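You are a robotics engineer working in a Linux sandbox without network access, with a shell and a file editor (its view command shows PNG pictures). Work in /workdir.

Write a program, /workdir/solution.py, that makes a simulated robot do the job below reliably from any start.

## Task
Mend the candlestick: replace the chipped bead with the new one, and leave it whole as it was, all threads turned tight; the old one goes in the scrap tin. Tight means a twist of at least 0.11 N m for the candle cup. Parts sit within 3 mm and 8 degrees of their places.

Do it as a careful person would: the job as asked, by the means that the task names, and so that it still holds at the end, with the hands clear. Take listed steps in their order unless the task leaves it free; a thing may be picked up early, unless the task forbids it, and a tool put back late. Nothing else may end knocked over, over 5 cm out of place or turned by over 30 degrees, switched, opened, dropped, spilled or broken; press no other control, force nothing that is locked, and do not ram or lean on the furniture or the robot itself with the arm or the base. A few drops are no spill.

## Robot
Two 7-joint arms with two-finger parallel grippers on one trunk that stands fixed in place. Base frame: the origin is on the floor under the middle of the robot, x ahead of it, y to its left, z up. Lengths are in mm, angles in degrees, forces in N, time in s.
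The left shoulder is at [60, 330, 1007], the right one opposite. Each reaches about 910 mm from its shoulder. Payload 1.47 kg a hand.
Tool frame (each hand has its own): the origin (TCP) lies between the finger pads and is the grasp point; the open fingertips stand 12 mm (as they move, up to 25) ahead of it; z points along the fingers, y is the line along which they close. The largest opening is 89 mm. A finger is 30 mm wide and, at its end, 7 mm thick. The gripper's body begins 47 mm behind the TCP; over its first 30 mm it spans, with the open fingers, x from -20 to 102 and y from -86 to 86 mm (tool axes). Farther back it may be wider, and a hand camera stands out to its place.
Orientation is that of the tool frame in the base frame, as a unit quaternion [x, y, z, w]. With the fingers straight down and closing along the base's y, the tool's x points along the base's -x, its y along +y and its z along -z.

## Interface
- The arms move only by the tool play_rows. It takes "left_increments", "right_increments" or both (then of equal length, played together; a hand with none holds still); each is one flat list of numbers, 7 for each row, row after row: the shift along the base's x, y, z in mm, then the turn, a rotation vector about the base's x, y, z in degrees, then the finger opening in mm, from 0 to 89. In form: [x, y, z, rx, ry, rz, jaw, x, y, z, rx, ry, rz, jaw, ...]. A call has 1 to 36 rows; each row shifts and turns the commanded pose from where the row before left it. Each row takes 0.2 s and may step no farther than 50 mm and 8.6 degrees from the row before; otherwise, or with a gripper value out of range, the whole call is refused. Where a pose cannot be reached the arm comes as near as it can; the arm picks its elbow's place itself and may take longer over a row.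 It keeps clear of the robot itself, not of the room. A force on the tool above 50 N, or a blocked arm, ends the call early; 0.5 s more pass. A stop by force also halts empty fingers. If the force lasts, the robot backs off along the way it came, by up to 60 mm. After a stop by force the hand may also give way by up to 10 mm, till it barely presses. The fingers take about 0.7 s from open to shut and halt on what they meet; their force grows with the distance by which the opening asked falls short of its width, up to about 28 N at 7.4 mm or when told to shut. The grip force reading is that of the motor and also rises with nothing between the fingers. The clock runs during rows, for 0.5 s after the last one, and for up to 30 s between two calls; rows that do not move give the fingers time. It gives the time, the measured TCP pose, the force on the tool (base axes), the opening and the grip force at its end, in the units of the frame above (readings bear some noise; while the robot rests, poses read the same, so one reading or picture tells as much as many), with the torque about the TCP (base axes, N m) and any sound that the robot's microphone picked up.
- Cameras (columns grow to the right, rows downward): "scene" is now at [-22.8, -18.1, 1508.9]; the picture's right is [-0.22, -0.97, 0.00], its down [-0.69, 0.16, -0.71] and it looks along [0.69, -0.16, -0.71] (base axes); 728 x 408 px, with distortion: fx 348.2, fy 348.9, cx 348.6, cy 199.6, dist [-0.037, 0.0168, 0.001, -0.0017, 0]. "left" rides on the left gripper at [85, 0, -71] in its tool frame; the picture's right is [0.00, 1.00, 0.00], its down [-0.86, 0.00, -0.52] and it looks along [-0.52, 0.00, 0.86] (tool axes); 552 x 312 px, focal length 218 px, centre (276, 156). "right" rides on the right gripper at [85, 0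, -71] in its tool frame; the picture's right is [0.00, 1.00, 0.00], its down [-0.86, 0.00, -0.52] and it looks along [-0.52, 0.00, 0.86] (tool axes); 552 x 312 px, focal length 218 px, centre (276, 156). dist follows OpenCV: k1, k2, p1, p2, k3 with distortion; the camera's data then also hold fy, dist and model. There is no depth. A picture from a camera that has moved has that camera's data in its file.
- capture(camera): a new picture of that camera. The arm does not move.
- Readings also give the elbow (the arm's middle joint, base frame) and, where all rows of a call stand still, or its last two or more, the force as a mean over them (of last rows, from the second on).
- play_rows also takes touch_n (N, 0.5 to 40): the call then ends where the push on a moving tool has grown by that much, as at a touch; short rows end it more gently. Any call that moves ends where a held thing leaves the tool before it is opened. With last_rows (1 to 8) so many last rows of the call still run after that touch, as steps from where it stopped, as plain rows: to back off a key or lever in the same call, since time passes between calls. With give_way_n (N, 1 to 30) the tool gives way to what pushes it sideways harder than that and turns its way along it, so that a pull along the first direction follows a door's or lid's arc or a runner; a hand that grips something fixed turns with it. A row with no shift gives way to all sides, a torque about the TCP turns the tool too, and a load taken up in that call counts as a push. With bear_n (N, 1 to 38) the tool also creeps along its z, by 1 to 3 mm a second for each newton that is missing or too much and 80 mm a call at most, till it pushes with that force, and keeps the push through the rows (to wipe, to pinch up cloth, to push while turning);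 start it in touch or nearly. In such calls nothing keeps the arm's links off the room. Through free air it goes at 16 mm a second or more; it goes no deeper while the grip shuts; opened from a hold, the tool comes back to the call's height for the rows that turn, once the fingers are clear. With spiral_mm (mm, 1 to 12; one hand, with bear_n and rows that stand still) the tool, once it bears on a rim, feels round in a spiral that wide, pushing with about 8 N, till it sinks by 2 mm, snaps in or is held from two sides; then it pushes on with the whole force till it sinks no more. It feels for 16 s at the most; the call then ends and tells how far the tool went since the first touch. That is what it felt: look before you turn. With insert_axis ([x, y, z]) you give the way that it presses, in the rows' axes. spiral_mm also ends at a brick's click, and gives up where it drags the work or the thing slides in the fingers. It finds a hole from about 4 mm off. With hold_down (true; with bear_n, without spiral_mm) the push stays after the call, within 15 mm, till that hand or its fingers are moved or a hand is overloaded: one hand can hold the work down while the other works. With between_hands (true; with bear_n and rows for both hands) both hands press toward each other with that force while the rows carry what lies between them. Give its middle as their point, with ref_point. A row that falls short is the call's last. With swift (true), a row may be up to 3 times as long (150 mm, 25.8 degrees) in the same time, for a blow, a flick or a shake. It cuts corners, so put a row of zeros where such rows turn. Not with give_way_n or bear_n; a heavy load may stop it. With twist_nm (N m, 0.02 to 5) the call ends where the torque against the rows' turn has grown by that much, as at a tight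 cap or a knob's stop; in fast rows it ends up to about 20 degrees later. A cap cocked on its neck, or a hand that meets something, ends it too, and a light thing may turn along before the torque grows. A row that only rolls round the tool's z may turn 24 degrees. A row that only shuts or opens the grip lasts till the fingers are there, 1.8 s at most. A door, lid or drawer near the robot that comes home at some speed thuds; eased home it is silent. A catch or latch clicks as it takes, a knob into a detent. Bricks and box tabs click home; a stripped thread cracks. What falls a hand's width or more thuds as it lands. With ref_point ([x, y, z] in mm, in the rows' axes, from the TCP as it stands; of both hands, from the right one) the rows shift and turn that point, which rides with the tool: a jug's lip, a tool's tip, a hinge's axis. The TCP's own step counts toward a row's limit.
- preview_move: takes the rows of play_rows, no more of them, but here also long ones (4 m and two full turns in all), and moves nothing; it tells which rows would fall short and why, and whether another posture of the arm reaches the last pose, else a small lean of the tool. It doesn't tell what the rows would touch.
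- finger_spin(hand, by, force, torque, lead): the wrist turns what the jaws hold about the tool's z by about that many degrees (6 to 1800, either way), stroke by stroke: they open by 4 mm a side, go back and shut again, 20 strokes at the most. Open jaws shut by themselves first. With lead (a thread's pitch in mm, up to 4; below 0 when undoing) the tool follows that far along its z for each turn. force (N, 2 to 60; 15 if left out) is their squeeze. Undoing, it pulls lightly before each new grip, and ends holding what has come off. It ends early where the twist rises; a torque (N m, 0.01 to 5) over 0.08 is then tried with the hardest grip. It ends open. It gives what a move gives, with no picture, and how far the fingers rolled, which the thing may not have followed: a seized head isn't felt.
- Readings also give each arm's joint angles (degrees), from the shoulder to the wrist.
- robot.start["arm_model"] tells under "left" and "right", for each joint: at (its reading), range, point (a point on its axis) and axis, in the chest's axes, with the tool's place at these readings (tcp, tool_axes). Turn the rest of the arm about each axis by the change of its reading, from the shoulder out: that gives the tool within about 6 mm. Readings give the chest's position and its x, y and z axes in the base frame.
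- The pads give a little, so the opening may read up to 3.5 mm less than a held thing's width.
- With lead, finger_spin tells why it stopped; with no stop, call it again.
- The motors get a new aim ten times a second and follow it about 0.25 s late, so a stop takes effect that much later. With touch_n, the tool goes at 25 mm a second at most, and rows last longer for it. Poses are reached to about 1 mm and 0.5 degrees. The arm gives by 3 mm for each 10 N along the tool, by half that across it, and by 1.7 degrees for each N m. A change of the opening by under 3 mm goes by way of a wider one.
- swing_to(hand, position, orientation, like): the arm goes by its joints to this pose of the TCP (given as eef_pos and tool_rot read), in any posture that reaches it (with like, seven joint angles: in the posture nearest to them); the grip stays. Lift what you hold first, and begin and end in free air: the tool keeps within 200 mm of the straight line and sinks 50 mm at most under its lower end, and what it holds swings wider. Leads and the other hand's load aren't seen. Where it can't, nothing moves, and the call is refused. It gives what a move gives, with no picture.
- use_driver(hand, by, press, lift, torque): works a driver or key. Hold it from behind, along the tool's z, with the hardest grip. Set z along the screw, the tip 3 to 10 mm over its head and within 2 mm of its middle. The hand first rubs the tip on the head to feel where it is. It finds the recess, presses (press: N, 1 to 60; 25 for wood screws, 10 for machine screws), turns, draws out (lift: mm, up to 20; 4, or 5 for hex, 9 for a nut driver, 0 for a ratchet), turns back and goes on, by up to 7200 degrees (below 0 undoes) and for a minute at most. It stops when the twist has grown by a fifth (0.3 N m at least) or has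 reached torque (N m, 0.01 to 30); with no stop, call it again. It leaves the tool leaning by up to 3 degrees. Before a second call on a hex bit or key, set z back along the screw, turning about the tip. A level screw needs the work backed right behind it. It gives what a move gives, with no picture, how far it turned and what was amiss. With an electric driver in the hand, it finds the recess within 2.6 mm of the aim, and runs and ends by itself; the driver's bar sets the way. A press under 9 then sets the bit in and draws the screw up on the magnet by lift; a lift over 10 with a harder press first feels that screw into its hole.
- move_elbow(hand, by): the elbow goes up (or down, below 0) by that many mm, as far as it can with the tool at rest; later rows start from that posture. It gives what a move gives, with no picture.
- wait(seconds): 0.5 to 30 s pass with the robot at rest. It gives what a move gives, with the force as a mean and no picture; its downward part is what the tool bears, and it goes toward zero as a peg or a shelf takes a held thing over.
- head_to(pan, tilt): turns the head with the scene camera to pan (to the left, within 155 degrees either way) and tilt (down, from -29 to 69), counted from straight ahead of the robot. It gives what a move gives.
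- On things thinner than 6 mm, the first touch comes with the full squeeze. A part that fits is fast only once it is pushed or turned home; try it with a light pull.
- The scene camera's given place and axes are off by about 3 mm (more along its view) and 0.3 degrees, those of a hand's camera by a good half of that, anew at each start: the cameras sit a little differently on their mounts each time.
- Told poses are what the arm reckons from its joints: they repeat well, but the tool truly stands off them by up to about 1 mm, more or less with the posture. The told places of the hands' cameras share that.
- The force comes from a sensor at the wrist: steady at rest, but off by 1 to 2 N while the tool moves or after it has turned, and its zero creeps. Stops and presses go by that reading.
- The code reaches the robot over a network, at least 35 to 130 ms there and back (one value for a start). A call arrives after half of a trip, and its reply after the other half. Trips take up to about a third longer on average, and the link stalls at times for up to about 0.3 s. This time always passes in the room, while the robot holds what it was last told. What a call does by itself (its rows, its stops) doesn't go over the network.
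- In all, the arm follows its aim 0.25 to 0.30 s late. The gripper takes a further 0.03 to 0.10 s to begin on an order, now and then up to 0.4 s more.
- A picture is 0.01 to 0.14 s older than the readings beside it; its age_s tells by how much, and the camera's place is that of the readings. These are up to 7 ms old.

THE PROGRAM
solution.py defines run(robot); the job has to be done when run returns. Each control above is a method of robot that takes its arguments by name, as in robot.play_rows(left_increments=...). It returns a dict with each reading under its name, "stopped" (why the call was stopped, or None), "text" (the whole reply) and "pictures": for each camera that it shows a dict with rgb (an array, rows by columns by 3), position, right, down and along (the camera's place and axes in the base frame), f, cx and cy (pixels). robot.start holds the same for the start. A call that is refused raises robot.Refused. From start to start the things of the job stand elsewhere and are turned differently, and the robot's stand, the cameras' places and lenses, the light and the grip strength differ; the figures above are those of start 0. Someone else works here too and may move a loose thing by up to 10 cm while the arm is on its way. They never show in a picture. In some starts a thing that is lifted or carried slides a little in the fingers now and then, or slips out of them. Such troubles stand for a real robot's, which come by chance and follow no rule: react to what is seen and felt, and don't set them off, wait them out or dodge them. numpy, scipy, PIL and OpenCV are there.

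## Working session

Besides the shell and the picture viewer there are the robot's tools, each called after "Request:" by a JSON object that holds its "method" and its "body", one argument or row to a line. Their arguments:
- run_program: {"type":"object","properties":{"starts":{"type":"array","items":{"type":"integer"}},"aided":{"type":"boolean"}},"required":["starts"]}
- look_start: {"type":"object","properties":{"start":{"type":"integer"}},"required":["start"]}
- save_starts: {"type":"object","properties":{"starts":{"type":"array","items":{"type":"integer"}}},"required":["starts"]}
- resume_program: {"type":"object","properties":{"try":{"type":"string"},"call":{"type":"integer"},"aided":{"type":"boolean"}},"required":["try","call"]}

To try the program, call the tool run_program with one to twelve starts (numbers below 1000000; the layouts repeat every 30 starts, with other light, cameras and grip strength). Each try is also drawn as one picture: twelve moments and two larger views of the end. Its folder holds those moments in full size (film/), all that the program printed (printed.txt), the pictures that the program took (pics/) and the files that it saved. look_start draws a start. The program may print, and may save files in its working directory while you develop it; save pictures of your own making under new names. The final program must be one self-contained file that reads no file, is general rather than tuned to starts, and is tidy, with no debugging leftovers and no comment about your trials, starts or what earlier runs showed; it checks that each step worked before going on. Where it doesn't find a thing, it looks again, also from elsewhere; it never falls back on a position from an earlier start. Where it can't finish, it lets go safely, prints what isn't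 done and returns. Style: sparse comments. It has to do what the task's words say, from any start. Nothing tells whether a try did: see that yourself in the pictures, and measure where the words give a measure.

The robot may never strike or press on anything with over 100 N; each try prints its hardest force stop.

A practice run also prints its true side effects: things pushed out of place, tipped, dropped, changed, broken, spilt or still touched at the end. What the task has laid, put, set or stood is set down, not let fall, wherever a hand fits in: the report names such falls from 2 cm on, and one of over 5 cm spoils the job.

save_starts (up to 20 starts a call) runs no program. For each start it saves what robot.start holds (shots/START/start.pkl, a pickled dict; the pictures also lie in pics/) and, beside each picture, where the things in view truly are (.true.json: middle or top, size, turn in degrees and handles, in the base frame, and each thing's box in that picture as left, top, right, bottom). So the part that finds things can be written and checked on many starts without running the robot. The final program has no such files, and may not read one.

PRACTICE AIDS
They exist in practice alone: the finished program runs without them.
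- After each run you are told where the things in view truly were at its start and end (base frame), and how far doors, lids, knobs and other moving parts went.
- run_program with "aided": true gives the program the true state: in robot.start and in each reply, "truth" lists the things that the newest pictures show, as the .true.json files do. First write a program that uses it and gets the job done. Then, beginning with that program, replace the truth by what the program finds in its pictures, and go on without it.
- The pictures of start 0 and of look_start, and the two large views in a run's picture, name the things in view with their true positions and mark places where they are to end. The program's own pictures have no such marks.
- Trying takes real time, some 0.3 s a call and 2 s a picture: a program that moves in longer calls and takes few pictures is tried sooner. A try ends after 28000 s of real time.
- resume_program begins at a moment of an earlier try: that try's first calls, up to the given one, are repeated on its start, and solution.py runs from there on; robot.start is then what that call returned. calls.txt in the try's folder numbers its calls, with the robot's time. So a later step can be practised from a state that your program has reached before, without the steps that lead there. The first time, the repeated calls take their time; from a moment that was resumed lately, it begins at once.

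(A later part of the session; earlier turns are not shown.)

View /workdir/v/m.png

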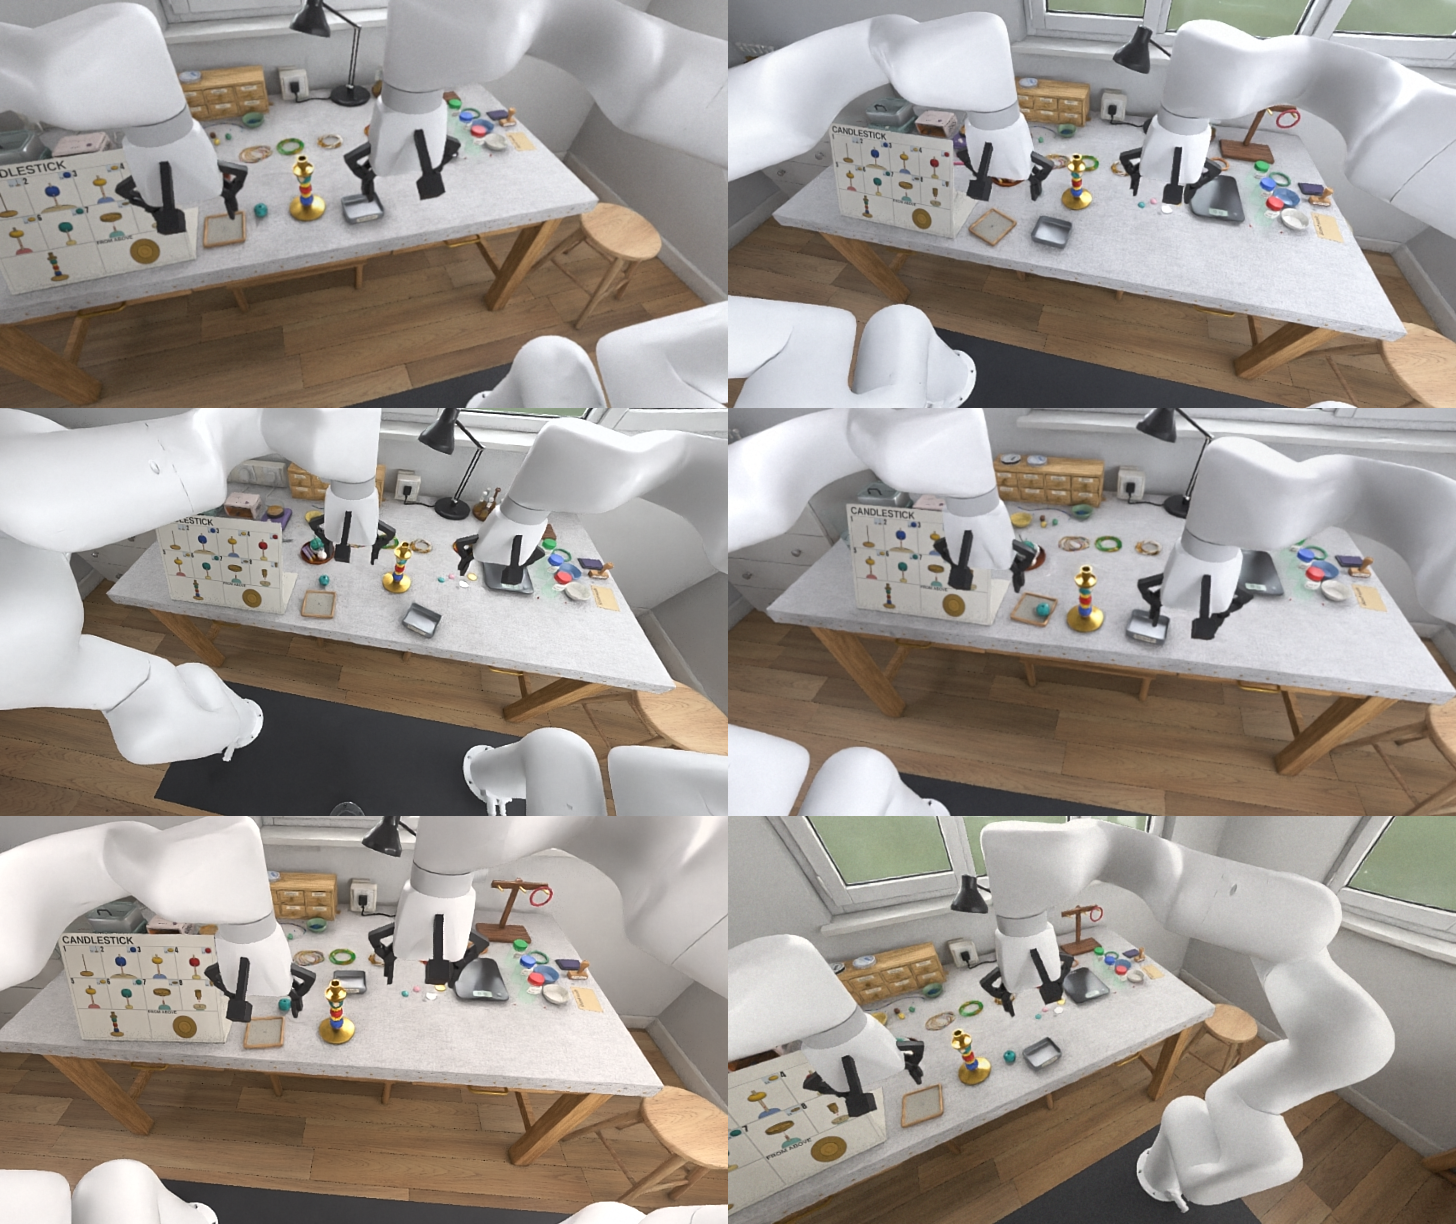

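View /workdir/v/a.png

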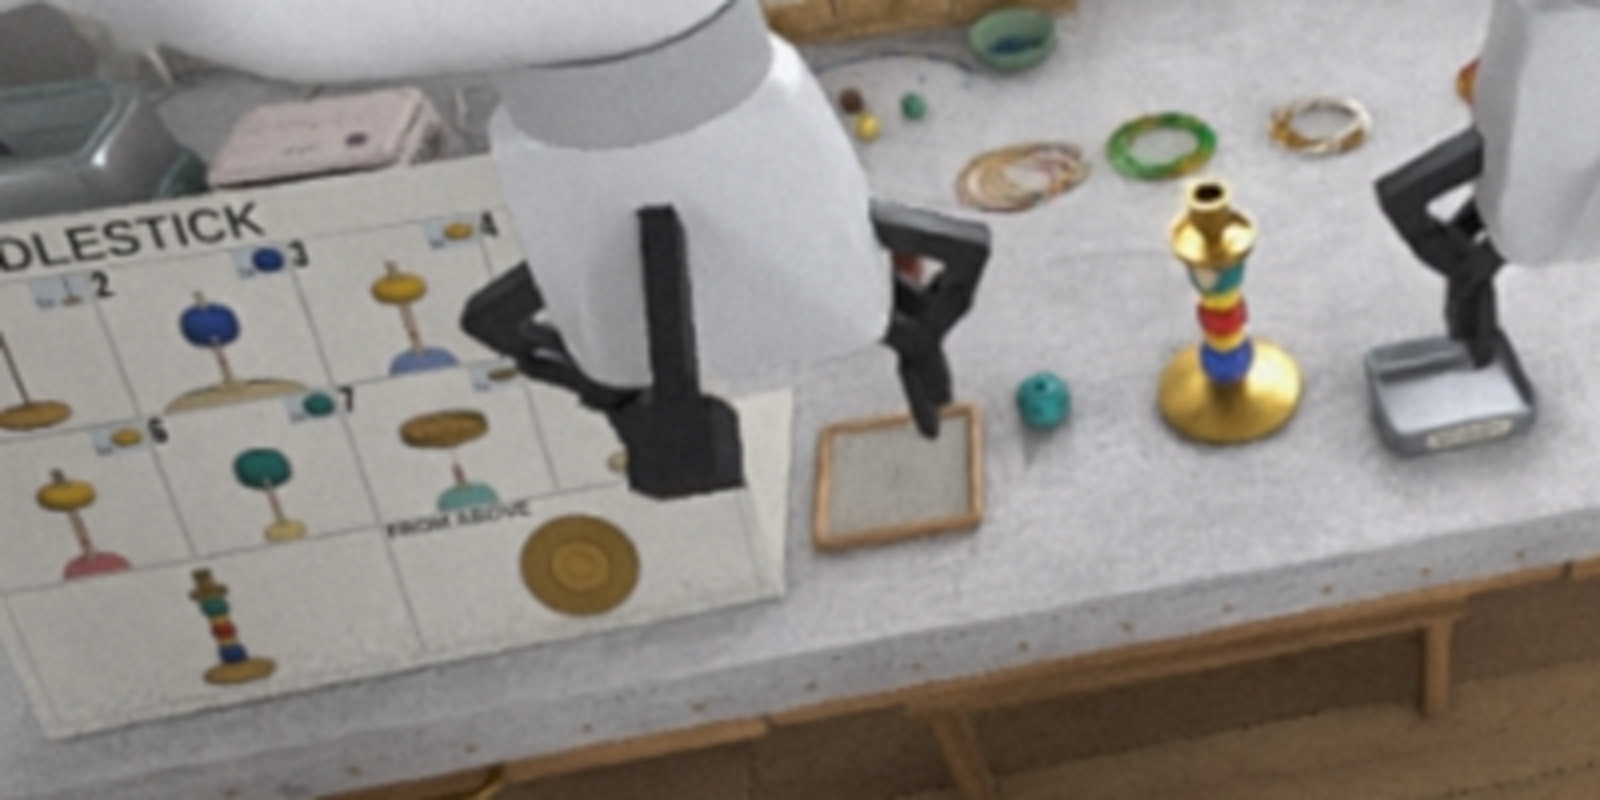

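```bash
cd /workdir; mkdir -p dev; cat > dev/lib0.py <<'E'
import numpy as np, cv2, pickle
from scipy.spatial.transform import Rotation as Rot

DOWN = np.diag([-1.0, 1.0, -1.0])
def rz(a): return Rot.from_euler('z', a, degrees=True).as_matrix()
def ry(a): return Rot.from_euler('y', a, degrees=True).as_matrix()
def rx(a): return Rot.from_euler('x', a, degrees=True).as_matrix()
def tool(yaw=0, pitch=0, roll=0): return rz(yaw) @ ry(-pitch) @ DOWN @ rz(roll)
CAM = np.array([85., 0, -71]); LOOK = np.array([-.52, 0, .854])

class Bot:
    def __init__(s, robot):
        s.r = robot; s.last = robot.start; s.n = 0
        s.jaw = {h: (89 if s.last[h+'_grip_width']>87 else (0 if s.last[h+'_grasp_force']>10 else s.last[h+'_grip_width'])) for h in ('left','right')}
    def pose(s, h):
        return np.array(s.last[h+'_eef_pos'], float), Rot.from_quat(s.last[h+'_tool_rot']).as_matrix()
    def call(s, name, **k):
        s.last = getattr(s.r, name)(**k); return s.last
    def show(s, h, tag=''):
        L = s.last
        extra=[l for l in L['text'].split('\n') if not l.startswith(('left_','right_','chest','head','time'))]
        print(tag, 't', L['time'], h, L[h+'_eef_pos'], np.round(Rot.from_matrix(s.pose(h)[1]@DOWN).as_euler('ZYX',degrees=True),1), 'F', L[h+'_wrist_force'], 'T', L[h+'_ft_torque'], 'w', L[h+'_grip_width'], 'g', L[h+'_grasp_force'], 'q', L[h+'_joint angles'], L['stopped'], extra)
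    def rows(s, h, p, R, jaw, step=40, turn=8):
        p0, R0 = s.pose(h)
        d = np.array(p, float) - p0
        w = Rot.from_matrix((R0 if R is None else R) @ R0.T).as_rotvec(degrees=True)
        n = int(max(1, np.ceil(np.linalg.norm(d)/step), np.ceil(np.linalg.norm(w)/turn)))
        return [[*(d/n), *(w/n), jaw]]*n
    def play(s, h, rows, **k):
        for i in range(0, len(rows), 36):
            s.call('play_rows', **{h+'_increments': [float(x) for r in rows[i:i+36] for x in r]}, **k)
            if s.last['stopped']: break
        s.jaw[h] = rows[-1][6]
        return s.last
    def move(s, h, p, R=None, jaw=None, step=40, turn=8, **k):
        return s.play(h, s.rows(h, p, R, s.jaw[h] if jaw is None else jaw, step, turn), **k)
    def shift(s, h, d, step=40, **k):
        n=int(max(1,np.ceil(np.linalg.norm(d)/step)))
        return s.play(h, [[*(np.array(d)/n),0,0,0,s.jaw[h]]]*n, **k)
    def grip(s, h, w, n=1):
        return s.play(h, [[0,0,0,0,0,0,w]]*n)
    def snap(s, cam, name=None):
        r = s.r.capture(camera=cam)
        pic = r['pictures'][cam]
        if name:
            pickle.dump(dict(pic=pic, state={k:v for k,v in s.last.items() if k!='pictures'}, truth=r.get('truth')), open(name+'.pkl','wb'))
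        s.truth = r.get('truth')
        return pic
    def true(s, name):
        for cam in ('scene','right','left'):
            s.snap(cam)
            T = s.truth['things'] if isinstance(s.truth, dict) else s.truth
            for t in T:
                if t['name']==name: return t
E
cat > dev/e1.py <<'E'
def run(robot):
    b = Bot(robot)
    print(type(robot.start['truth']), str(robot.start['truth'])[:300])
    c = np.array([691., -62, 0])
    h='right'
    b.move('left', [350,330,1120], tool()); b.show('left'); print(b.last.keys(), b.last['pictures'].keys()); print(b.last['text'])
    for i,(z,pitch,dist,yaw) in enumerate([(900,0,230,20),(900,30,190,20),(905,55,170,30),(850,50,170,30)]):
        R = tool(yaw,pitch)
        cam = c + [0,0,z] - dist*R@LOOK
        b.move(h, cam - R@CAM, R); b.show(h)
        b.snap(h, f'v{i}')
    b.shift(h,[-30,0,150])
    b.move(h, c+[0,0,1000], tool(20)); b.show(h); b.snap(h,'v4')
    b.move(h, c+[0,0,950], tool(20)); b.show(h); b.snap(h,'v5')
    b.move(h, c+[0,0,1050], tool(20))
    R=tool(20,-31); b.move(h, c+[0,0,1080]-R@CAM, R); b.show(h); b.snap(h,'v6')
    b.move(h, [500,-300,1100], tool())
    h='left'
    b.move(h, [701,72,1000], tool(-70)); b.show(h); b.snap(h,'v7')
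    b.move(h, [701,72,850], tool(-70)); b.show(h); b.snap(h,'v8')
    b.move(h, [701,72,795], tool(-70)); b.show(h); b.snap(h,'v9')
    b.snap('scene','s')
E
cat dev/lib0.py dev/e1.py > solution.py
```

```text
(no output)
```

Request:
{"method": "run_program", "body": {
  "starts": [0],
  "aided": true
}}

```text
start 0: the program ran to its end; ended at 23 s after 25 calls; force stops 0; side effects: none; picture: runs/004_start0/film.png
truly, at the start (base frame, mm): candlestick foot middle [691.0, -62.0, 839.0], turned -129.0 degrees; large blue bead middle [691.0, -62.0, 801.0], turned -129.0 degrees; large yellow bead middle [691.0, -62.0, 823.0], turned -129.0 degrees; large red bead middle [691.0, -62.0, 843.0], turned -129.0 degrees; large yellow bead middle [691.0, -62.0, 863.0], turned -129.0 degrees; new bead middle [701.0, 72.0, 775.0], turned 107.0 degrees; brass drip dish middle [691.0, -62.0, 907.0], turned -129.0 degrees; candle cup middle [691.0, -62.0, 929.0], turned -129.0 degrees; chipped bead middle [691.0, -62.0, 885.0], turned -129.0 degrees; stick scrap top [648.0, -217.0, 764.0], turned -88.0 degrees
truly, at the end (base frame, mm): candlestick foot middle [691.0, -62.0, 839.0], turned -129.0 degrees; large blue bead middle [691.0, -62.0, 801.0], turned -129.0 degrees; large yellow bead middle [691.0, -62.0, 823.0], turned -129.0 degrees; large red bead middle [691.0, -62.0, 843.0], turned -129.0 degrees; large yellow bead middle [691.0, -62.0, 863.0], turned -129.0 degrees; new bead middle [701.0, 72.0, 775.0], turned 107.0 degrees; brass drip dish middle [691.0, -62.0, 907.0], turned -129.0 degrees; candle cup middle [691.0, -62.0, 929.0], turned -129.0 degrees; chipped bead middle [691.0, -62.0, 885.0], turned -129.0 degrees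; stick scrap top [648.0, -217.0, 764.0], turned -88.0 degrees; spare bead tray middle [661.0, 174.0, 766.0], turned -90.0 degrees; long beading needle middle [851.0, 214.0, 826.0], turned -153.0 degrees; long beading needle middle [852.0, 213.0, 827.0], turned -152.0 degrees; long beading needle middle [852.0, 214.0, 826.0], turned -153.0 degrees; long beading needle middle [855.0, 212.0, 827.0], turned -153.0 degrees; small flowered vase middle [849.0, 203.0, 789.0], turned -150.0 degrees
truly, parts that move: tape measure rewind button slides from 0 (shut) to 1 (open) mm: -0 at the start, -0 to -0 on the way, -0 at the end
0.5] T [0.08, 0.11, 0.02] w 88.7 g 0.1 q [-4.0, 17.8, 22.0, 131.4, -17.6, -22.5, -176.5] None ["right joints allow a turn about the tool's z of: [360.0, -120.0]"]
 t 8.4 right [639.8, -91.2, 895.4] [ 30.1 -50.1   0. ] F [1.3, -0.5, -0.7] T [0.16, 0.1, 0.12] w 88.7 g 0.0 q [2.9, 23.1, 15.1, 128.7, -17.7, -20.8, -176.4] None ["right joints allow a turn about the tool's z of: [360.0, -120.0]"]
 t 12.1 right [688.0, -62.9, 1001.9] [20.2 -1.6  0.4] F [-0.2, -0.4, -0.7] T [0.07, -0.01, 0.0] w 88.7 g 0.0 q [9.0, 57.6, 49.4, 32.6, -40.4, 97.2, -166.7] None ['right hand out of reach, approached as far as the arm can: row 7 (row 7: the arm is stretched; short by 4.0 mm and 2.0 degrees)', "right joints allow a turn about the tool's z of: [350.0, -10.0]"]
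 t 13.3 right [691.0, -62.3, 950.5] [19.9 -0.4 -0.2] F [-0.4, -0.4, 0.0] T [0.07, -0.05, 0.01] w 88.7 g 0.0 q [4.8, 57.9, 49.5, 43.2, -40.4, 90.3, -163.8] None ["right joints allow a turn about the tool's z of: [350.0, -10.0]"]
 t 15.4 right [689.6, -62.6, 985.4] [20.  -0.1 -0.1] F [0.0, -0.2, -0.3] T [0.03, 0.0, 0.01] w 88.7 g 0.0 q [15.2, 63.3, 46.2, 20.8, -41.3, 101.5, -169.6] None ['right hand out of reach, approached as far as the arm can: row 1 (row 1: the arm is stretched; short by 10.0 mm and 8.0 degrees)', "right joints allow a turn about the tool's z of: [350.0, 0.0]"]
 t 21.1 left [606.3, 141.4, 1032.3] [-50.8   0.    0.1] F [-0.2, -0.2, 0.0] T [0.03, -0.02, 0.01] w 88.7 g 0.0 q [157.4, -78.6, -59.3, 74.1, -86.5, 122.4, -175.2] None ['left hand out of reach, approached as far as the arm can: row 9 (row 9: joint 7 at its end (1 is at the shoulder); short by 10.0 mm and 2.0 degrees)', "left joints allow a turn about the tool's z of: [0.0, -350.0]"]
 t 22.0 left [607.0, 140.7, 1030.4] [-50.8  -0.    0.3] F [-0.3, -0.3, -0.2] T [0.04, -0.04, 0.01] w 88.7 g 0.1 q [158.6, -80.7, -56.7, 74.2, -89.6, 124.4, -175.1] None ['left hand out of reach, approached as far as the arm can: row 1 (row 1: joint 7 at its end (1 is at the shoulder); short by 35.0 mm and 3.0 degrees)', "left joints allow a turn about the tool's z of: [0.0, -350.0]"]
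 t 22.9 left [607.1, 141.2, 1029.5] [-50.8  -0.    0.3] F [-0.2, -0.5, -0.2] T [0.07, -0.02, 0.01] w 88.7 g 0.2 q [158.5, -80.7, -56.8, 74.4, -89.6, 124.3, -175.1] None ['left hand out of reach, approached as far as the arm can: row 1 (row 1: joint 7 at its end (1 is at the shoulder); short by 36.0 mm and 3.0 degrees)', "left joints allow a turn about the tool's z of: [0.0, -350.0]"]
```

```bash
cd /workdir; ls runs/004_start0 runs/004_start0/pics; cat runs/004_start0/printed.txt | cut -c1-500 | head -40; cat runs/004_start0/calls.txt | cut -c1-200 | head
```

```text
runs/004_start0:
calls.txt
film
film.png
pics
printed.txt
s.pkl
solution.py
v0.pkl
v1.pkl
v2.pkl
v3.pkl
v4.pkl
v5.pkl
v6.pkl
v7.pkl
v8.pkl
v9.pkl

runs/004_start0/pics:
000_left.json
000_left.png
000_right.json
000_right.png
000_scene.json
000_scene.png
003_right.json
003_right.png
006_right.json
006_right.png
008_right.json
008_right.png
010_right.json
010_right.png
014_right.json
014_right.png
016_right.json
016_right.png
019_right.json
019_right.png
023_left.json
023_left.png
025_left.json
025_left.png
027_left.json
027_left.png
028_scene.json
028_scene.png
<class 'list'> [{'name': 'candlestick foot', 'centre': [691.0, -62.0, 839.0], 'size': [104.0, 104.0, 159.0], 'yaw': -129.0, 'tilt': 0, 'foot_top_z': [760.0, 919.0]}, {'name': 'large blue bead', 'centre': [691.0, -62.0, 801.0], 'size': [40.0, 38.0, 30.0], 'yaw': -129.0, 'tilt': 0, 'foot_top_z': [786.0, 816.0]}, {'n
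 t 1.9 left [349.2, 329.9, 1119.6] [-0.1 -0.1 -0.1] F [-0.2, -0.6, -0.2] T [0.08, -0.02, 0.01] w 88.7 g 0.0 q [40.6, -41.0, -24.9, 122.5, -16.1, 95.4, -160.4] None ["left joints allow a turn about the tool's z of: [80.0, -360.0]"]
dict_keys(['stopped', 'text', 'time', 'left_eef_pos', 'left_tool_rot', 'left_wrist_force', 'left_ft_torque', 'left_grip_width', 'left_grasp_force', 'left_joint angles', 'left_elbow', 'right_eef_pos', 'right_tool_rot', 'right_wrist_force', 'right_ft_torque', 'right_grip_width', 'right_grasp_force', 'right_joint angles', 'right_elbow', "left joints allow a turn about the tool's z of", 'chest position', 'chest axes', 'head pan, tilt', 'truth', 'pictures']) dict_keys([])
time: 1.9
left_eef_pos: [349.2, 329.9, 1119.6]
left_tool_rot: [0.001, 1.0, -0.001, 0.001]
left_wrist_force: [-0.2, -0.6, -0.2]
left_ft_torque: [0.08, -0.02, 0.01]
left_grip_width: 88.7
left_grasp_force: 0.0
left_joint angles: [40.6, -41.0, -24.9, 122.5, -16.1, 95.4, -160.4]
left_elbow: [-44.0, 448.1, 1259.2]
right_eef_pos: [345.7, -184.6, 1139.4]
right_tool_rot: [0.001, 1.0, 0.002, 0.0]
right_wrist_force: [0.1, -0.1, 0.0]
right_ft_torque: [0.0, 0.03, 0.0]
right_grip_width: 88.7
right_grasp_force: 0.0
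right_joint angles: [67.4, -33.5, -26.5, 114.8, -14.2, 95.5, -136.5]
right_elbow: [35.3, -452.0, 1277.0]
left joints allow a turn about the tool's z of: [80.0, -360.0]
chest position: [-0.1, -0.2, 1006.9]
chest axes: [[1.0, 0.0, 0.0], [0.0, 1.0, 0.0001], [0.0, -0.0001, 1.0]]
head pan, tilt: [-12.9, 45.1]
 t 4.3 right [659.9, -74.2, 1027.0] [19.7  0.   0. ] F [0.0, -0.6, 1.3] T [0.09, 0.01, 0.0] w 88.7 g 0.1 q [20.8, 42.3, 5.0, 46.4, -3.3, 91.4, -175.3] None ["right joints allow a turn about the tool's z of: [360.0, 0.0]"]
 t 5.8 right [636.1, -81.5, 970.2] [ 20.4 -29.9  -0.2] F [1.0, -0.3, -0.3] T [0.08, 0.12, 0.03] w 88.7 g 0.1 q [18.7, 12.6, 5.0, 112.8, -6.5, 25.0, -171.8] None ["right joints allow a turn about the tool's z of: [360.0, -10.0]"]
 t 7.2 right [635.9, -93.6, 944.3] [ 30.  -55.1  -0.1] F [1.2, 0.3, -0.5] T [0.08, 0.11, 0.02] w 88.7 g 0.1 q [-4.0, 17.8, 22.0, 131.4, -17.6, -22.5, -176.5] None ["right joints allow a turn about the tool's z of: [360.0, -120.0]"]
 t 8.4 right [639.8, -91.2, 895.4] [ 30.1 -50.1   0. ] F [1.3, -0.5, -0.7] T [0.16, 0.1, 0.12] w 88.7 g 0.0 q [2.9, 23.1, 15.1, 128.7, -17.7, -20.8, -176.4] None ["right joints allow a turn about the tool's z of: [360.0, -120.0]"]
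 t 12.1 right [688.0, -62.9, 1001.9] [20.2 -1.6  0.4] F [-0.2, -0.4, -0.7] T [0.07, -0.01, 0.0] w 88.7 g 0.0 q [9.0, 57.6, 49.4, 32.6, -40.4, 97.2, -166.7] None ['right hand out of reach, approached as far as the arm can: row 7 (row 7: the arm is stretched; short by 4.0 mm and 2.0 degrees)', "right joints allow a turn about the tool's z of: [350.0, -10.0]"]
 t 13.3 right [691.0, -62.3, 950.5] [19.9 -0.4 -0.2] F [-0.4, -0.4, 0.0] T [0.07, -0.05, 0.01] w 88.7 g 0.0 q [4.8, 57.9, 49.5, 43.2, -40.4, 90.3, -163.8] None ["right joints allow a turn about the tool's z of: [350.0, -10.0]"]
 t 15.4 right [689.6, -62.6, 985.4] [20.  -0.1 -0.1] F [0.0, -0.2, -0.3] T [0.03, 0.0, 0.01] w 88.7 g 0.0 q [15.2, 63.3, 46.2, 20.8, -41.3, 101.5, -169.6] None ['right hand out of reach, approached as far as the arm can: row 1 (row 1: the arm is stretched; short by 10.0 mm and 8.0 degrees)', "right joints allow a turn about the tool's z of: [350.0, 0.0]"]
 t 21.1 left [606.3, 141.4, 1032.3] [-50.8   0.    0.1] F [-0.2, -0.2, 0.0] T [0.03, -0.02, 0.01] w 88.7 g 0.0 q [157.4, -78.6, -59.3, 74.1, -86.5, 122.4, -175.2] None ['left hand out of reach, approached as far as the arm can: row 9 (row 9: joint 7 at its end (1 is at the shoulder); short by 10.0 mm and 2.0 degrees)', "left joints allow a turn about the tool's z of: [0.0, -350.0]"]
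 t 22.0 left [607.0, 140.7, 1030.4] [-50.8  -0.    0.3] F [-0.3, -0.3, -0.2] T [0.04, -0.04, 0.01] w 88.7 g 0.1 q [158.6, -80.7, -56.7, 74.2, -89.6, 124.4, -175.1] None ['left hand out of reach, approached as far as the arm can: row 1 (row 1: joint 7 at its end (1 is at the shoulder); short by 35.0 mm and 3.0 degrees)', "left joints allow a turn about the tool's z of: [0.0, -350.0]"]
 t 22.9 left [607.1, 141.2, 1029.5] [-50.8  -0.    0.3] F [-0.2, -0.5, -0.2] T [0.07, -0.02, 0.01] w 88.7 g 0.2 q [158.5, -80.7, -56.8, 74.4, -89.6, 124.3, -175.1] None ['left hand out of reach, approached as far as the arm can: row 1 (row 1: joint 7 at its end (1 is at the shoulder); short by 36.0 mm and 3.0 degrees)', "left joints allow a turn about the tool's z of: [0.0, -350.0]"]
1 1.9 s play_rows
2 4.3 s play_rows
3 4.3 s capture
4 5.8 s play_rows
5 5.8 s capture
6 7.2 s play_rows
7 7.3 s capture
8 8.4 s play_rows
9 8.5 s capture
10 10.1 s play_rows
```

View /workdir/runs/004_start0/film.png

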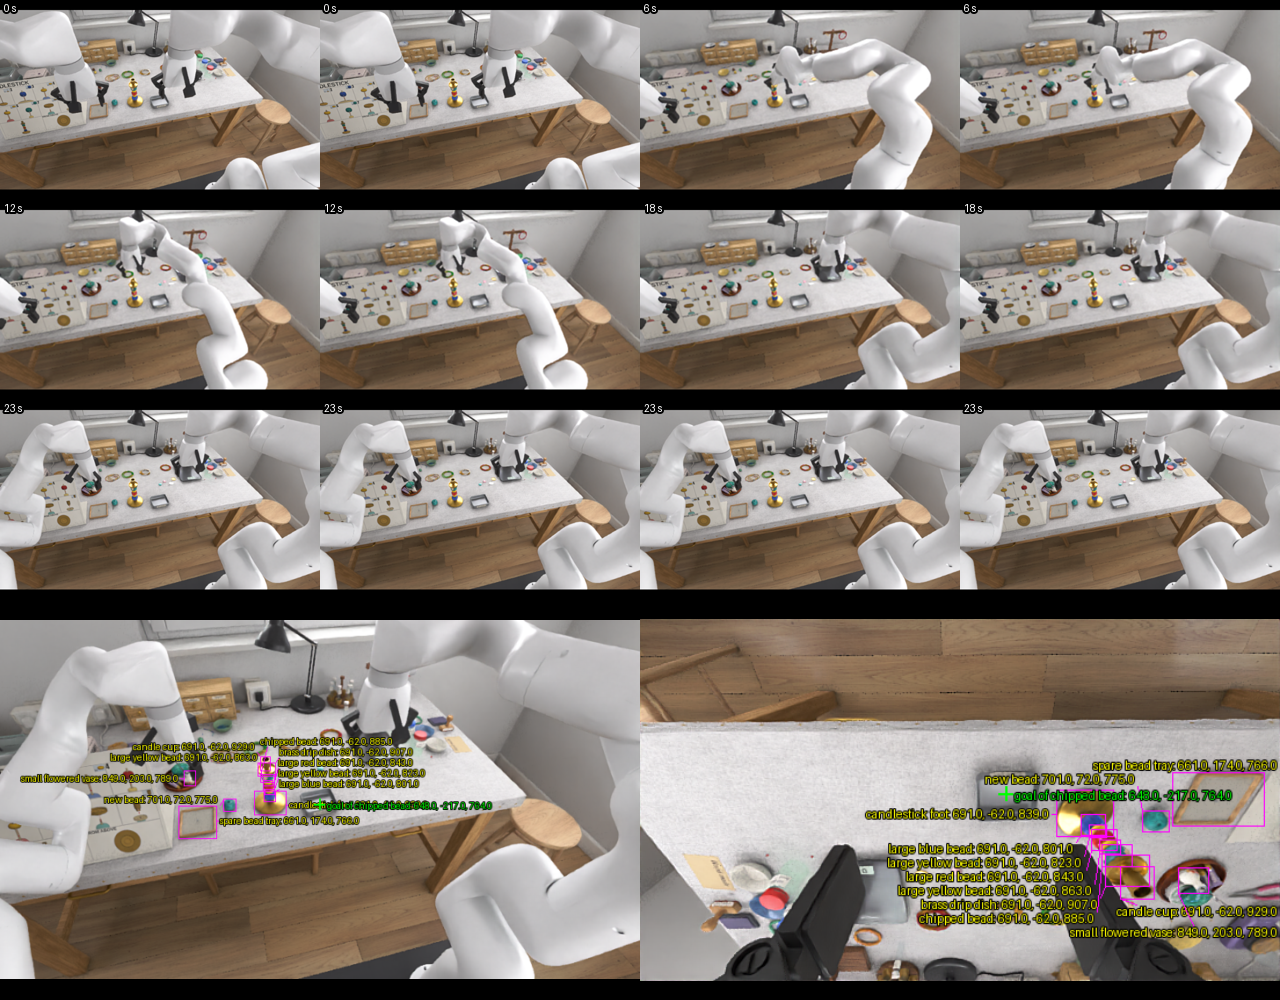

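```bash
cd /workdir; cat > mo.py <<'E'
import sys,cv2,numpy as np,pickle,glob
# usage: mo.py cols scale crop(x0,y0,x1,y1 or -) files...
cols=int(sys.argv[1]); sc=float(sys.argv[2]); crop=sys.argv[3]
ims=[]
for f in sys.argv[4:]:
    if f.endswith('.pkl'):
        d=pickle.load(open(f,'rb')); im=np.ascontiguousarray(d['pic']['rgb'][...,::-1])
    else: im=cv2.imread(f)
    hand=im.shape[1]==552
    if crop!='-':
        x0,y0,x1,y1=map(int,crop.split(',')); im=im[y0:y1,x0:x1]
    if hand: im=np.ascontiguousarray(im[::-1,::-1])
    im=cv2.resize(im,None,fx=sc,fy=sc,interpolation=cv2.INTER_CUBIC if sc>=1 else cv2.INTER_AREA)
    cv2.putText(im,'/'.join(f.split('/')[1:]).replace('pics/','')[-30:],(3,12),0,0.4,(0,0,255),1)
    ims.append(im)
H=max(i.shape[0] for i in ims);W=max(i.shape[1] for i in ims)
ims=[cv2.copyMakeBorder(i,0,H-i.shape[0],0,W-i.shape[1],0) for i in ims]
while len(ims)%cols: ims.append(np.zeros_like(ims[0]))
cv2.imwrite('v/m.png',np.vstack([np.hstack(ims[i:i+cols]) for i in range(0,len(ims),cols)]))
E
R=runs/004_start0; python3 mo.py 3 2.2 166,20,386,312 $R/v0.pkl $R/v1.pkl $R/v2.pkl $R/v3.pkl $R/v4.pkl $R/v5.pkl
```

```text
(no output)
```

View /workdir/v/m.png

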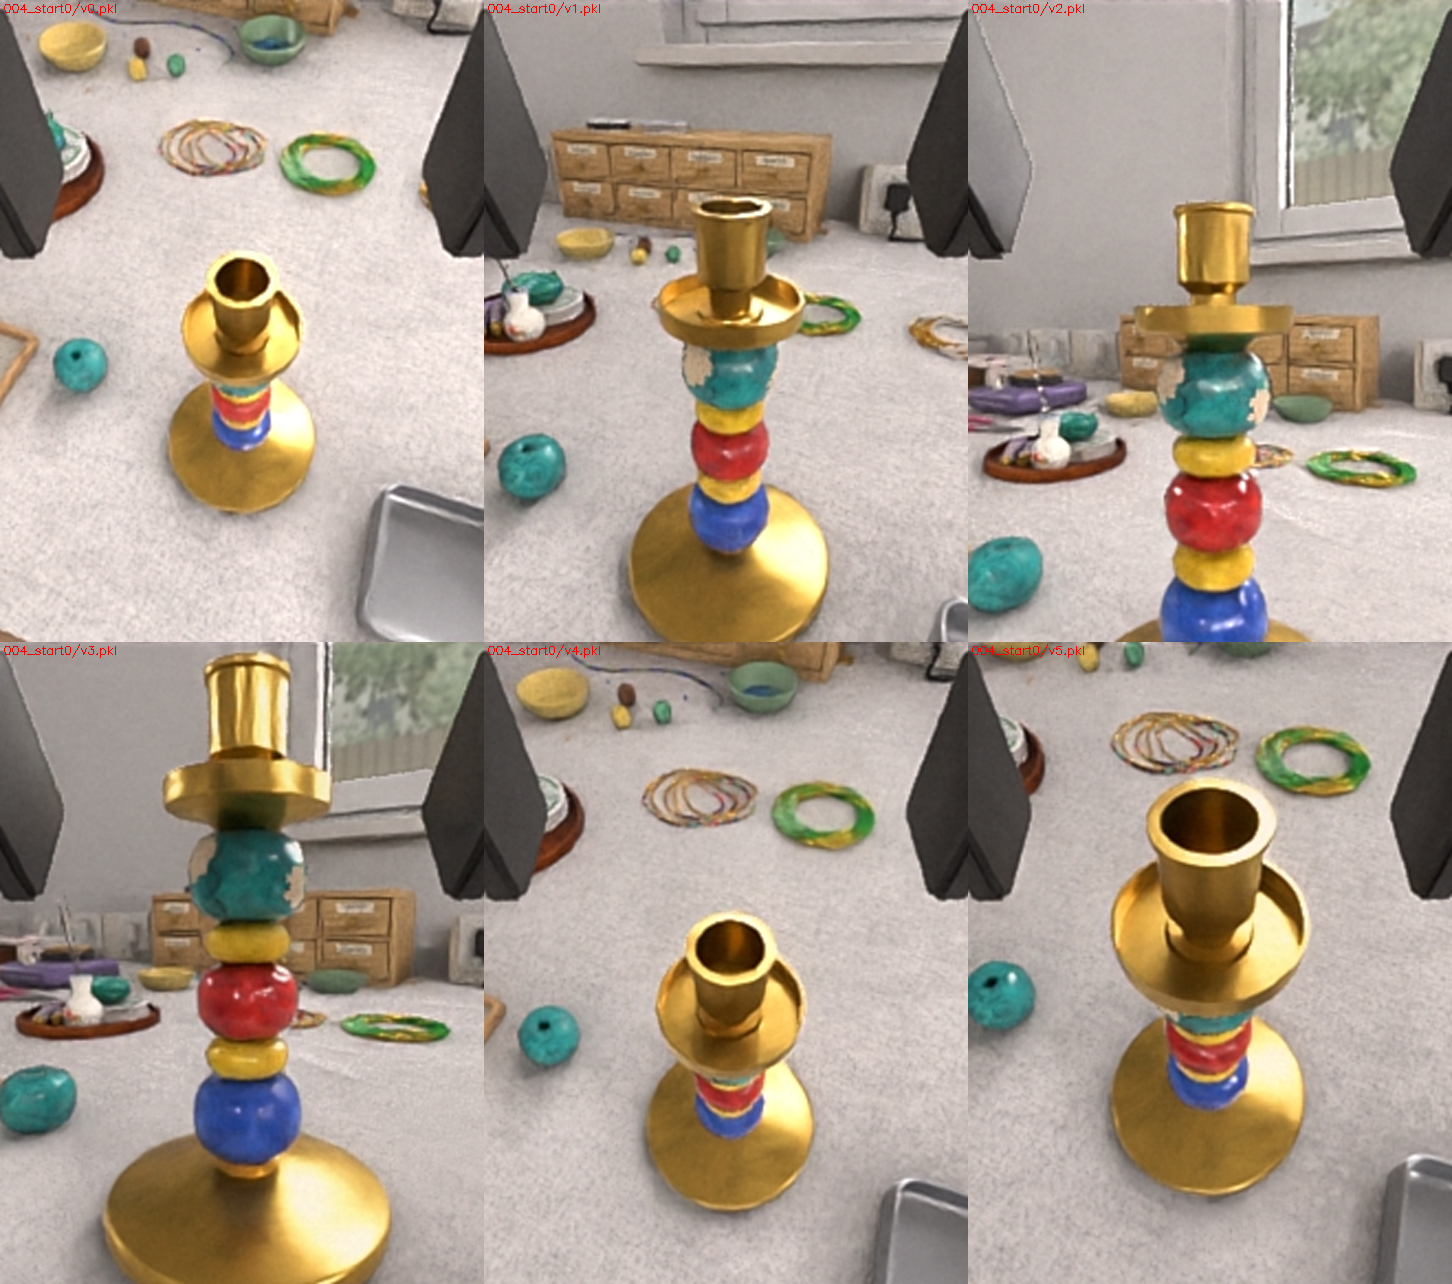

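```bash
cd /workdir; cat > dev/kin.py <<'E'
class Chain:
    def __init__(s, model, chest, axes):
        A = np.array(axes, float).T
        s.q0 = np.array(model['at'], float)
        s.lo, s.hi = np.array(model['range'], float).T
        s.pts = np.array(model['point'], float) @ A.T + chest
        ax = np.array(model['axis'], float) @ A.T
        s.axes = ax / np.linalg.norm(ax, axis=1)[:, None]
        s.tcp = A @ model['tcp'] + chest
        s.R = A @ np.array(model['tool_axes'], float).T
    def fk(s, q):
        Rs = Rot.from_rotvec(s.axes * np.radians(q - s.q0)[:, None]).as_matrix()
        R, t = np.eye(3), np.zeros(3); P=[]; W=[]
        for i in range(7):
            P.append(R @ s.pts[i] + t); W.append(R @ s.axes[i])
            t = t + R @ (s.pts[i] - Rs[i] @ s.pts[i]); R = R @ Rs[i]
        return R @ s.tcp + t, R @ s.R, np.array(P), np.array(W)
    def ik(s, p, R, q, free=(0,1,3,4,5,6)):
        q = np.array(q, float); free=list(free)
        for _ in range(60):
            p1, R1, P, W = s.fk(q)
            e = np.r_[p - p1, 300 * Rot.from_matrix(R @ R1.T).as_rotvec()]
            if np.linalg.norm(e) < 0.3: return q
            J = np.vstack([np.cross(W, p1 - P).T, 300 * W.T])[:, free]
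            d = np.degrees(J.T @ np.linalg.solve(J @ J.T + 100 * np.eye(6), e))
            q[free] += d * min(1, 20 / np.abs(d).max())
            q = np.clip(q, s.lo + 1, s.hi - 1)
        return None
E
cat > t.py <<'E'
exec(open('dev/lib0.py').read()); exec(open('dev/kin.py').read())
np.set_printoptions(precision=1,suppress=True,linewidth=150)
d=pickle.load(open('shots/7/start.pkl','rb'))
for h in ('left','right'):
    c=Chain(d['arm_model'][h],np.array(d['chest position']),d['chest axes'])
    for q in ([0,0,0,90,0,90,0],[20,0,0,90,0,90,0],[0,20,0,90,0,70,30],[0,20,0,90,0,40,0]):
        p,R,P,W=c.fk(np.array(q,float)); print(h,q,p,R.T.ravel(),P[3],P[5])
for s in range(30):
    d=pickle.load(open(f'shots/{s}/start.pkl','rb')); print(s,d['left_joint angles'],d['right_joint angles'],[ (round(p['f']),round(p['cx']),round(p['cy'])) for p in d['pictures'].values()])
    for h in ('left','right'):
        R=Rot.from_quat(d[h+'_tool_rot']).as_matrix(); p=d['pictures'][h]
        if s<6: print('     ',R.T@(p['position']-d[h+'_eef_pos']), 100*R.T@p['along'],100*R.T@p['right'])
E
python3 t.py
```

```text
left [0, 0, 0, 90, 0, 90, 0] [ 531.1  329.9 1130.6] [ 1. -0.  0. -0. -1.  0.  0. -0. -1.] [ 112.6  329.9 1299.9] [ 455.1  330.  1377.4]
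left [20, 0, 0, 90, 0, 90, 0] [ 502.6  168.8 1130.6] [ 0.9 -0.3  0.  -0.3 -0.9  0.   0.  -0.  -1. ] [ 109.4  312.  1299.9] [ 431.2  194.9 1377.4]
left [0, 20, 0, 90, 0, 70, 30] [634.  329.9 973.2] [ 0.9  0.5  0.   0.5 -0.9  0.   0.  -0.  -1. ] [ 209.6  329.9 1264.2] [ 558.  330. 1220.]
left [0, 20, 0, 90, 0, 40, 0] [ 747.2  329.9 1044.2] [ 0.9 -0.   0.5 -0.  -1.  -0.   0.5 -0.  -0.9] [ 209.6  329.9 1264.2] [ 558.  330. 1220.]
right [0, 0, 0, 90, 0, 90, 0] [ 531.  -330.1 1130.6] [ 1. -0.  0. -0. -1. -0.  0.  0. -1.] [ 112.4 -330.1 1299.9] [ 454.9 -330.  1377.4]
right [20, 0, 0, 90, 0, 90, 0] [ 502.6 -168.9 1130.6] [ 0.9  0.3  0.   0.3 -0.9 -0.  -0.   0.  -1. ] [ 109.2 -312.1 1299.9] [ 431.1 -194.9 1377.4]
right [0, 20, 0, 90, 0, 70, 30] [ 633.9 -330.1  973.2] [ 0.9 -0.5 -0.  -0.5 -0.9 -0.   0.   0.  -1. ] [ 209.4 -330.1 1264.3] [ 557.8 -330.  1220. ]
right [0, 20, 0, 90, 0, 40, 0] [ 747.1 -330.1 1044.3] [ 0.9 -0.   0.5 -0.  -1.  -0.   0.5 -0.  -0.9] [ 209.4 -330.1 1264.3] [ 557.8 -330.  1220. ]
0 [49.8, -19.5, -12.6, 110.3, -4.3, 88.7, -142.1] [67.4, -33.5, -26.5, 114.7, -14.2, 95.5, -136.6] [(348, 349, 200), (218, 276, 156), (218, 276, 156)]
      [ 85.2   0.8 -69.8] [-51.9   0.2  85.5] [  0.3 100.   -0.1]
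      [ 85.2  -0.3 -71.2] [-51.9   0.   85.5] [  0.1 100.    0.1]
1 [-58.6, -26.2, 34.8, 105.8, 14.6, 95.9, 154.9] [25.0, 5.6, 13.1, 90.7, -1.3, 83.8, -141.8] [(328, 349, 200), (218, 276, 156), (218, 276, 156)]
      [ 84.1  -0.2 -69.6] [-51.8   0.2  85.5] [ -0.  100.   -0.2]
      [ 85.4   0.2 -71.2] [-51.8   0.1  85.5] [  0.  100.   -0.2]
2 [60.7, -38.7, -23.2, 121.3, -14.2, 94.9, -139.0] [34.8, -10.6, 3.8, 103.7, 0.7, 86.8, -141.5] [(293, 349, 200), (218, 276, 156), (218, 276, 156)]
      [ 86.    0.3 -69.5] [-51.9   0.1  85.5] [ -0.2 100.   -0.3]
      [ 84.9  -0.1 -70.7] [-51.8   0.2  85.5] [ -0.1 100.   -0.3]
3 [75.1, -30.3, -30.5, 106.6, -15.1, 99.9, -134.5] [54.9, -20.1, -17.0, 117.7, -5.8, 81.7, -140.2] [(274, 349, 200), (218, 276, 156), (218, 276, 156)]
      [ 85.5  -0.5 -69.9] [-51.7   0.   85.6] [  0. 100.   0.]
      [ 84.7   0.2 -71.2] [-51.7  -0.1  85.6] [ -0.  100.    0.1]
4 [37.8, -13.2, -0.2, 107.4, 0.0, 85.8, -142.4] [78.7, -33.6, -44.2, 117.5, -22.8, 88.2, -139.5] [(257, 349, 200), (218, 276, 156), (218, 276, 156)]
      [ 85.1  -0.8 -69.9] [-51.7   0.   85.6] [  0. 100.   0.]
      [ 85.4   0.5 -71.2] [-51.6   0.1  85.6] [  0.1 100.   -0.1]
5 [84.6, -36.2, -47.9, 118.4, -26.1, 87.9, -136.1] [56.5, -18.4, -17.6, 113.0, -5.5, 84.6, -139.7] [(258, 349, 200), (218, 276, 156), (218, 276, 156)]
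      [ 85.7  -0.4 -70.1] [-51.8   0.2  85.6] [  0.2 100.   -0.1]
      [ 85.    0.3 -71.2] [-51.8   0.2  85.5] [  0.2 100.   -0.2]
6 [54.4, -26.9, -28.5, 118.0, -12.6, 86.2, -150.7] [34.7, -11.4, 3.9, 108.9, 0.7, 82.4, -141.6] [(304, 349, 200), (218, 276, 156), (218, 276, 156)]
7 [62.3, -22.7, -22.5, 102.3, -8.5, 98.7, -140.0] [58.3, -22.0, -19.6, 112.5, -7.3, 88.3, -139.8] [(312, 349, 200), (218, 276, 156), (218, 276, 156)]
8 [83.2, -43.8, -45.0, 119.6, -29.4, 93.8, -134.6] [56.6, -26.6, -19.4, 115.2, -8.5, 90.0, -140.9] [(302, 349, 200), (218, 276, 156), (218, 276, 156)]
9 [66.3, -44.6, -24.1, 115.5, -17.4, 105.7, -136.2] [25.7, 3.5, 9.6, 85.1, -0.6, 91.4, -144.7] [(322, 349, 200), (218, 276, 156), (218, 276, 156)]
10 [78.0, -36.5, -42.9, 117.0, -23.9, 91.3, -139.3] [53.6, -18.5, -15.4, 116.7, -4.9, 81.2, -140.3] [(346, 349, 200), (218, 276, 156), (218, 276, 156)]
11 [40.0, -20.6, -16.8, 119.4, -5.9, 80.4, -154.8] [37.4, -10.4, 0.0, 93.9, 0.0, 96.5, -142.7] [(271, 349, 200), (218, 276, 156), (218, 276, 156)]
12 [55.3, -27.9, -18.6, 109.2, -8.7, 97.4, -142.3] [49.4, -15.9, -10.8, 115.2, -3.1, 80.4, -140.6] [(276, 349, 200), (218, 276, 156), (218, 276, 156)]
13 [63.6, -28.5, -23.9, 109.8, -11.2, 96.5, -138.9] [65.4, -31.6, -25.0, 112.0, -12.9, 96.9, -137.9] [(280, 349, 200), (218, 276, 156), (218, 276, 156)]
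14 [77.2, -39.0, -40.1, 112.4, -24.3, 98.7, -139.9] [53.5, -17.4, -15.0, 116.6, -4.5, 80.3, -140.0] [(309, 349, 200), (218, 276, 156), (218, 276, 156)]
15 [55.2, -29.7, -19.1, 119.0, -9.3, 89.4, -141.5] [35.7, -9.7, 2.0, 94.0, 0.3, 95.6, -142.2] [(327, 349, 200), (218, 276, 156), (218, 276, 156)]
16 [66.8, -41.8, -25.1, 115.9, -16.8, 102.6, -136.2] [43.5, -13.2, -5.4, 102.5, -1.3, 90.6, -141.8] [(271, 349, 200), (218, 276, 156), (218, 276, 156)]
17 [67.7, -29.1, -26.2, 107.7, -12.5, 98.7, -137.5] [34.5, -7.8, 3.8, 90.6, 0.5, 97.2, -141.6] [(299, 349, 200), (218, 276, 156), (218, 276, 156)]
18 [48.7, -17.1, -11.1, 108.5, -3.3, 88.3, -141.8] [82.9, -37.0, -46.6, 118.8, -26.0, 88.7, -136.6] [(356, 349, 200), (218, 276, 156), (218, 276, 156)]
19 [68.2, -19.7, -37.7, 115.1, -12.1, 80.9, -145.9] [57.4, -22.0, -19.2, 103.2, -7.1, 97.6, -141.4] [(310, 349, 200), (218, 276, 156), (218, 276, 156)]
20 [35.7, -14.4, 1.4, 114.7, 0.2, 79.7, -143.1] [67.2, -33.8, -25.5, 109.0, -14.2, 101.9, -137.3] [(299, 349, 200), (218, 276, 156), (218, 276, 156)]
21 [90.7, -56.8, -47.5, 110.4, -41.0, 109.7, -136.4] [39.6, 0.6, 4.5, 82.1, 0.0, 97.3, -135.9] [(332, 349, 200), (218, 276, 156), (218, 276, 156)]
22 [49.2, -15.1, -10.9, 103.5, -2.8, 91.4, -141.5] [90.0, -41.6, -48.6, 115.9, -29.9, 93.8, -132.5] [(350, 349, 200), (218, 276, 156), (218, 276, 156)]
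23 [50.9, -16.0, -12.3, 110.5, -3.4, 85.2, -140.7] [57.0, -24.3, -19.5, 119.6, -7.9, 83.3, -140.0] [(359, 349, 200), (218, 276, 156), (218, 276, 156)]
24 [67.0, -26.5, -27.2, 120.1, -11.7, 83.9, -136.4] [61.8, -23.6, -22.2, 104.1, -8.8, 97.9, -140.0] [(271, 349, 200), (218, 276, 156), (218, 276, 156)]
25 [67.7, -33.3, -26.4, 112.4, -14.2, 97.8, -136.7] [56.7, -22.5, -18.8, 116.4, -7.1, 85.1, -140.2] [(260, 349, 200), (218, 276, 156), (218, 276, 156)]
26 [87.0, -30.5, -47.3, 105.9, -22.0, 95.5, -138.3] [58.1, -25.1, -20.3, 116.7, -8.4, 87.1, -140.0] [(362, 349, 200), (218, 276, 156), (218, 276, 156)]
27 [46.7, -21.8, -11.2, 120.9, -4.2, 80.6, -143.1] [63.3, -26.7, -23.3, 105.5, -10.5, 99.0, -139.5] [(297, 349, 200), (218, 276, 156), (218, 276, 156)]
28 [57.9, -40.9, -29.9, 114.5, -19.4, 101.7, -149.6] [34.4, -9.3, 3.5, 93.9, 0.5, 95.4, -142.1] [(330, 349, 200), (218, 276, 156), (218, 276, 156)]
29 [37.7, -12.8, 0.2, 107.8, 0.0, 85.0, -142.1] [86.7, -42.8, -45.4, 114.8, -29.3, 97.0, -133.9] [(322, 349, 200), (218, 276, 156), (218, 276, 156)]
```

```bash
cd /workdir; cat >> dev/kin.py <<'E'
FLIP=np.diag([1.,-1,-1])
def aim(az, pitch=0, roll=0): return rz(az) @ ry(-pitch) @ FLIP @ rz(roll)
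def azim(h,p): return np.degrees(np.arctan2(p[1]-(330 if h=='left' else -330), p[0]-60))
def swing(b,h,p,R):
    a=azim(h,p)*(-1 if h=='left' else 1)
    b.call('swing_to',hand=h,position=[float(x) for x in p],orientation=[float(x) for x in Rot.from_matrix(R).as_quat()],like=[float(a),20,0,80,0,80,0])
def tr(b,names=('candlestick foot','candle cup','brass drip dish','chipped bead','new bead')):
    print('   TRUE',[(t['name'][-8:],t['centre'],t['yaw'],t['tilt']) for t in b.last['truth'] if t['name'] in names])
E
sed -i "s/np.round(Rot.from_matrix(s.pose(h)\[1\]@DOWN)/np.round(Rot.from_matrix(s.pose(h)[1]@np.diag([1.,-1,-1]))/; s/('left_','right_','chest'/('left_','right_','left joints','right joints','chest'/; s/'q', L\[h+'_joint angles'\]/'q', np.round(L[h+'_joint angles']).astype(int)/" dev/lib0.py
cat > dev/e2.py <<'E'
def run(robot):
    b = Bot(robot)
    c = np.array([543., 32, 0])
    h='left'; a=azim(h,c)
    b.move('right',[350,-300,1120],tool())
    swing(b,h,c+[0,0,1050],aim(a)); b.show(h)
    R=tool(55,50); b.move('right', c+[0,0,900]-R@LOOK*220-R@CAM, R); b.show('right')
    b.move(h,c+[0,0,950],aim(a),jaw=50); b.move(h,c+[0,0,947],aim(a),jaw=50); b.show(h); b.snap('right','a'); 
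    b.grip(h,0); b.show(h,'grip'); tr(b); b.snap('right','b'); b.snap(h,'c'); b.snap('right')
    for i in range(8):
        b.play(h,[[0,0,0,0,0,2.5,0]]*2); b.show(h,'turn'); tr(b)
E
cat dev/lib0.py dev/kin.py dev/e2.py > solution.py
```

```text
(no output)
```

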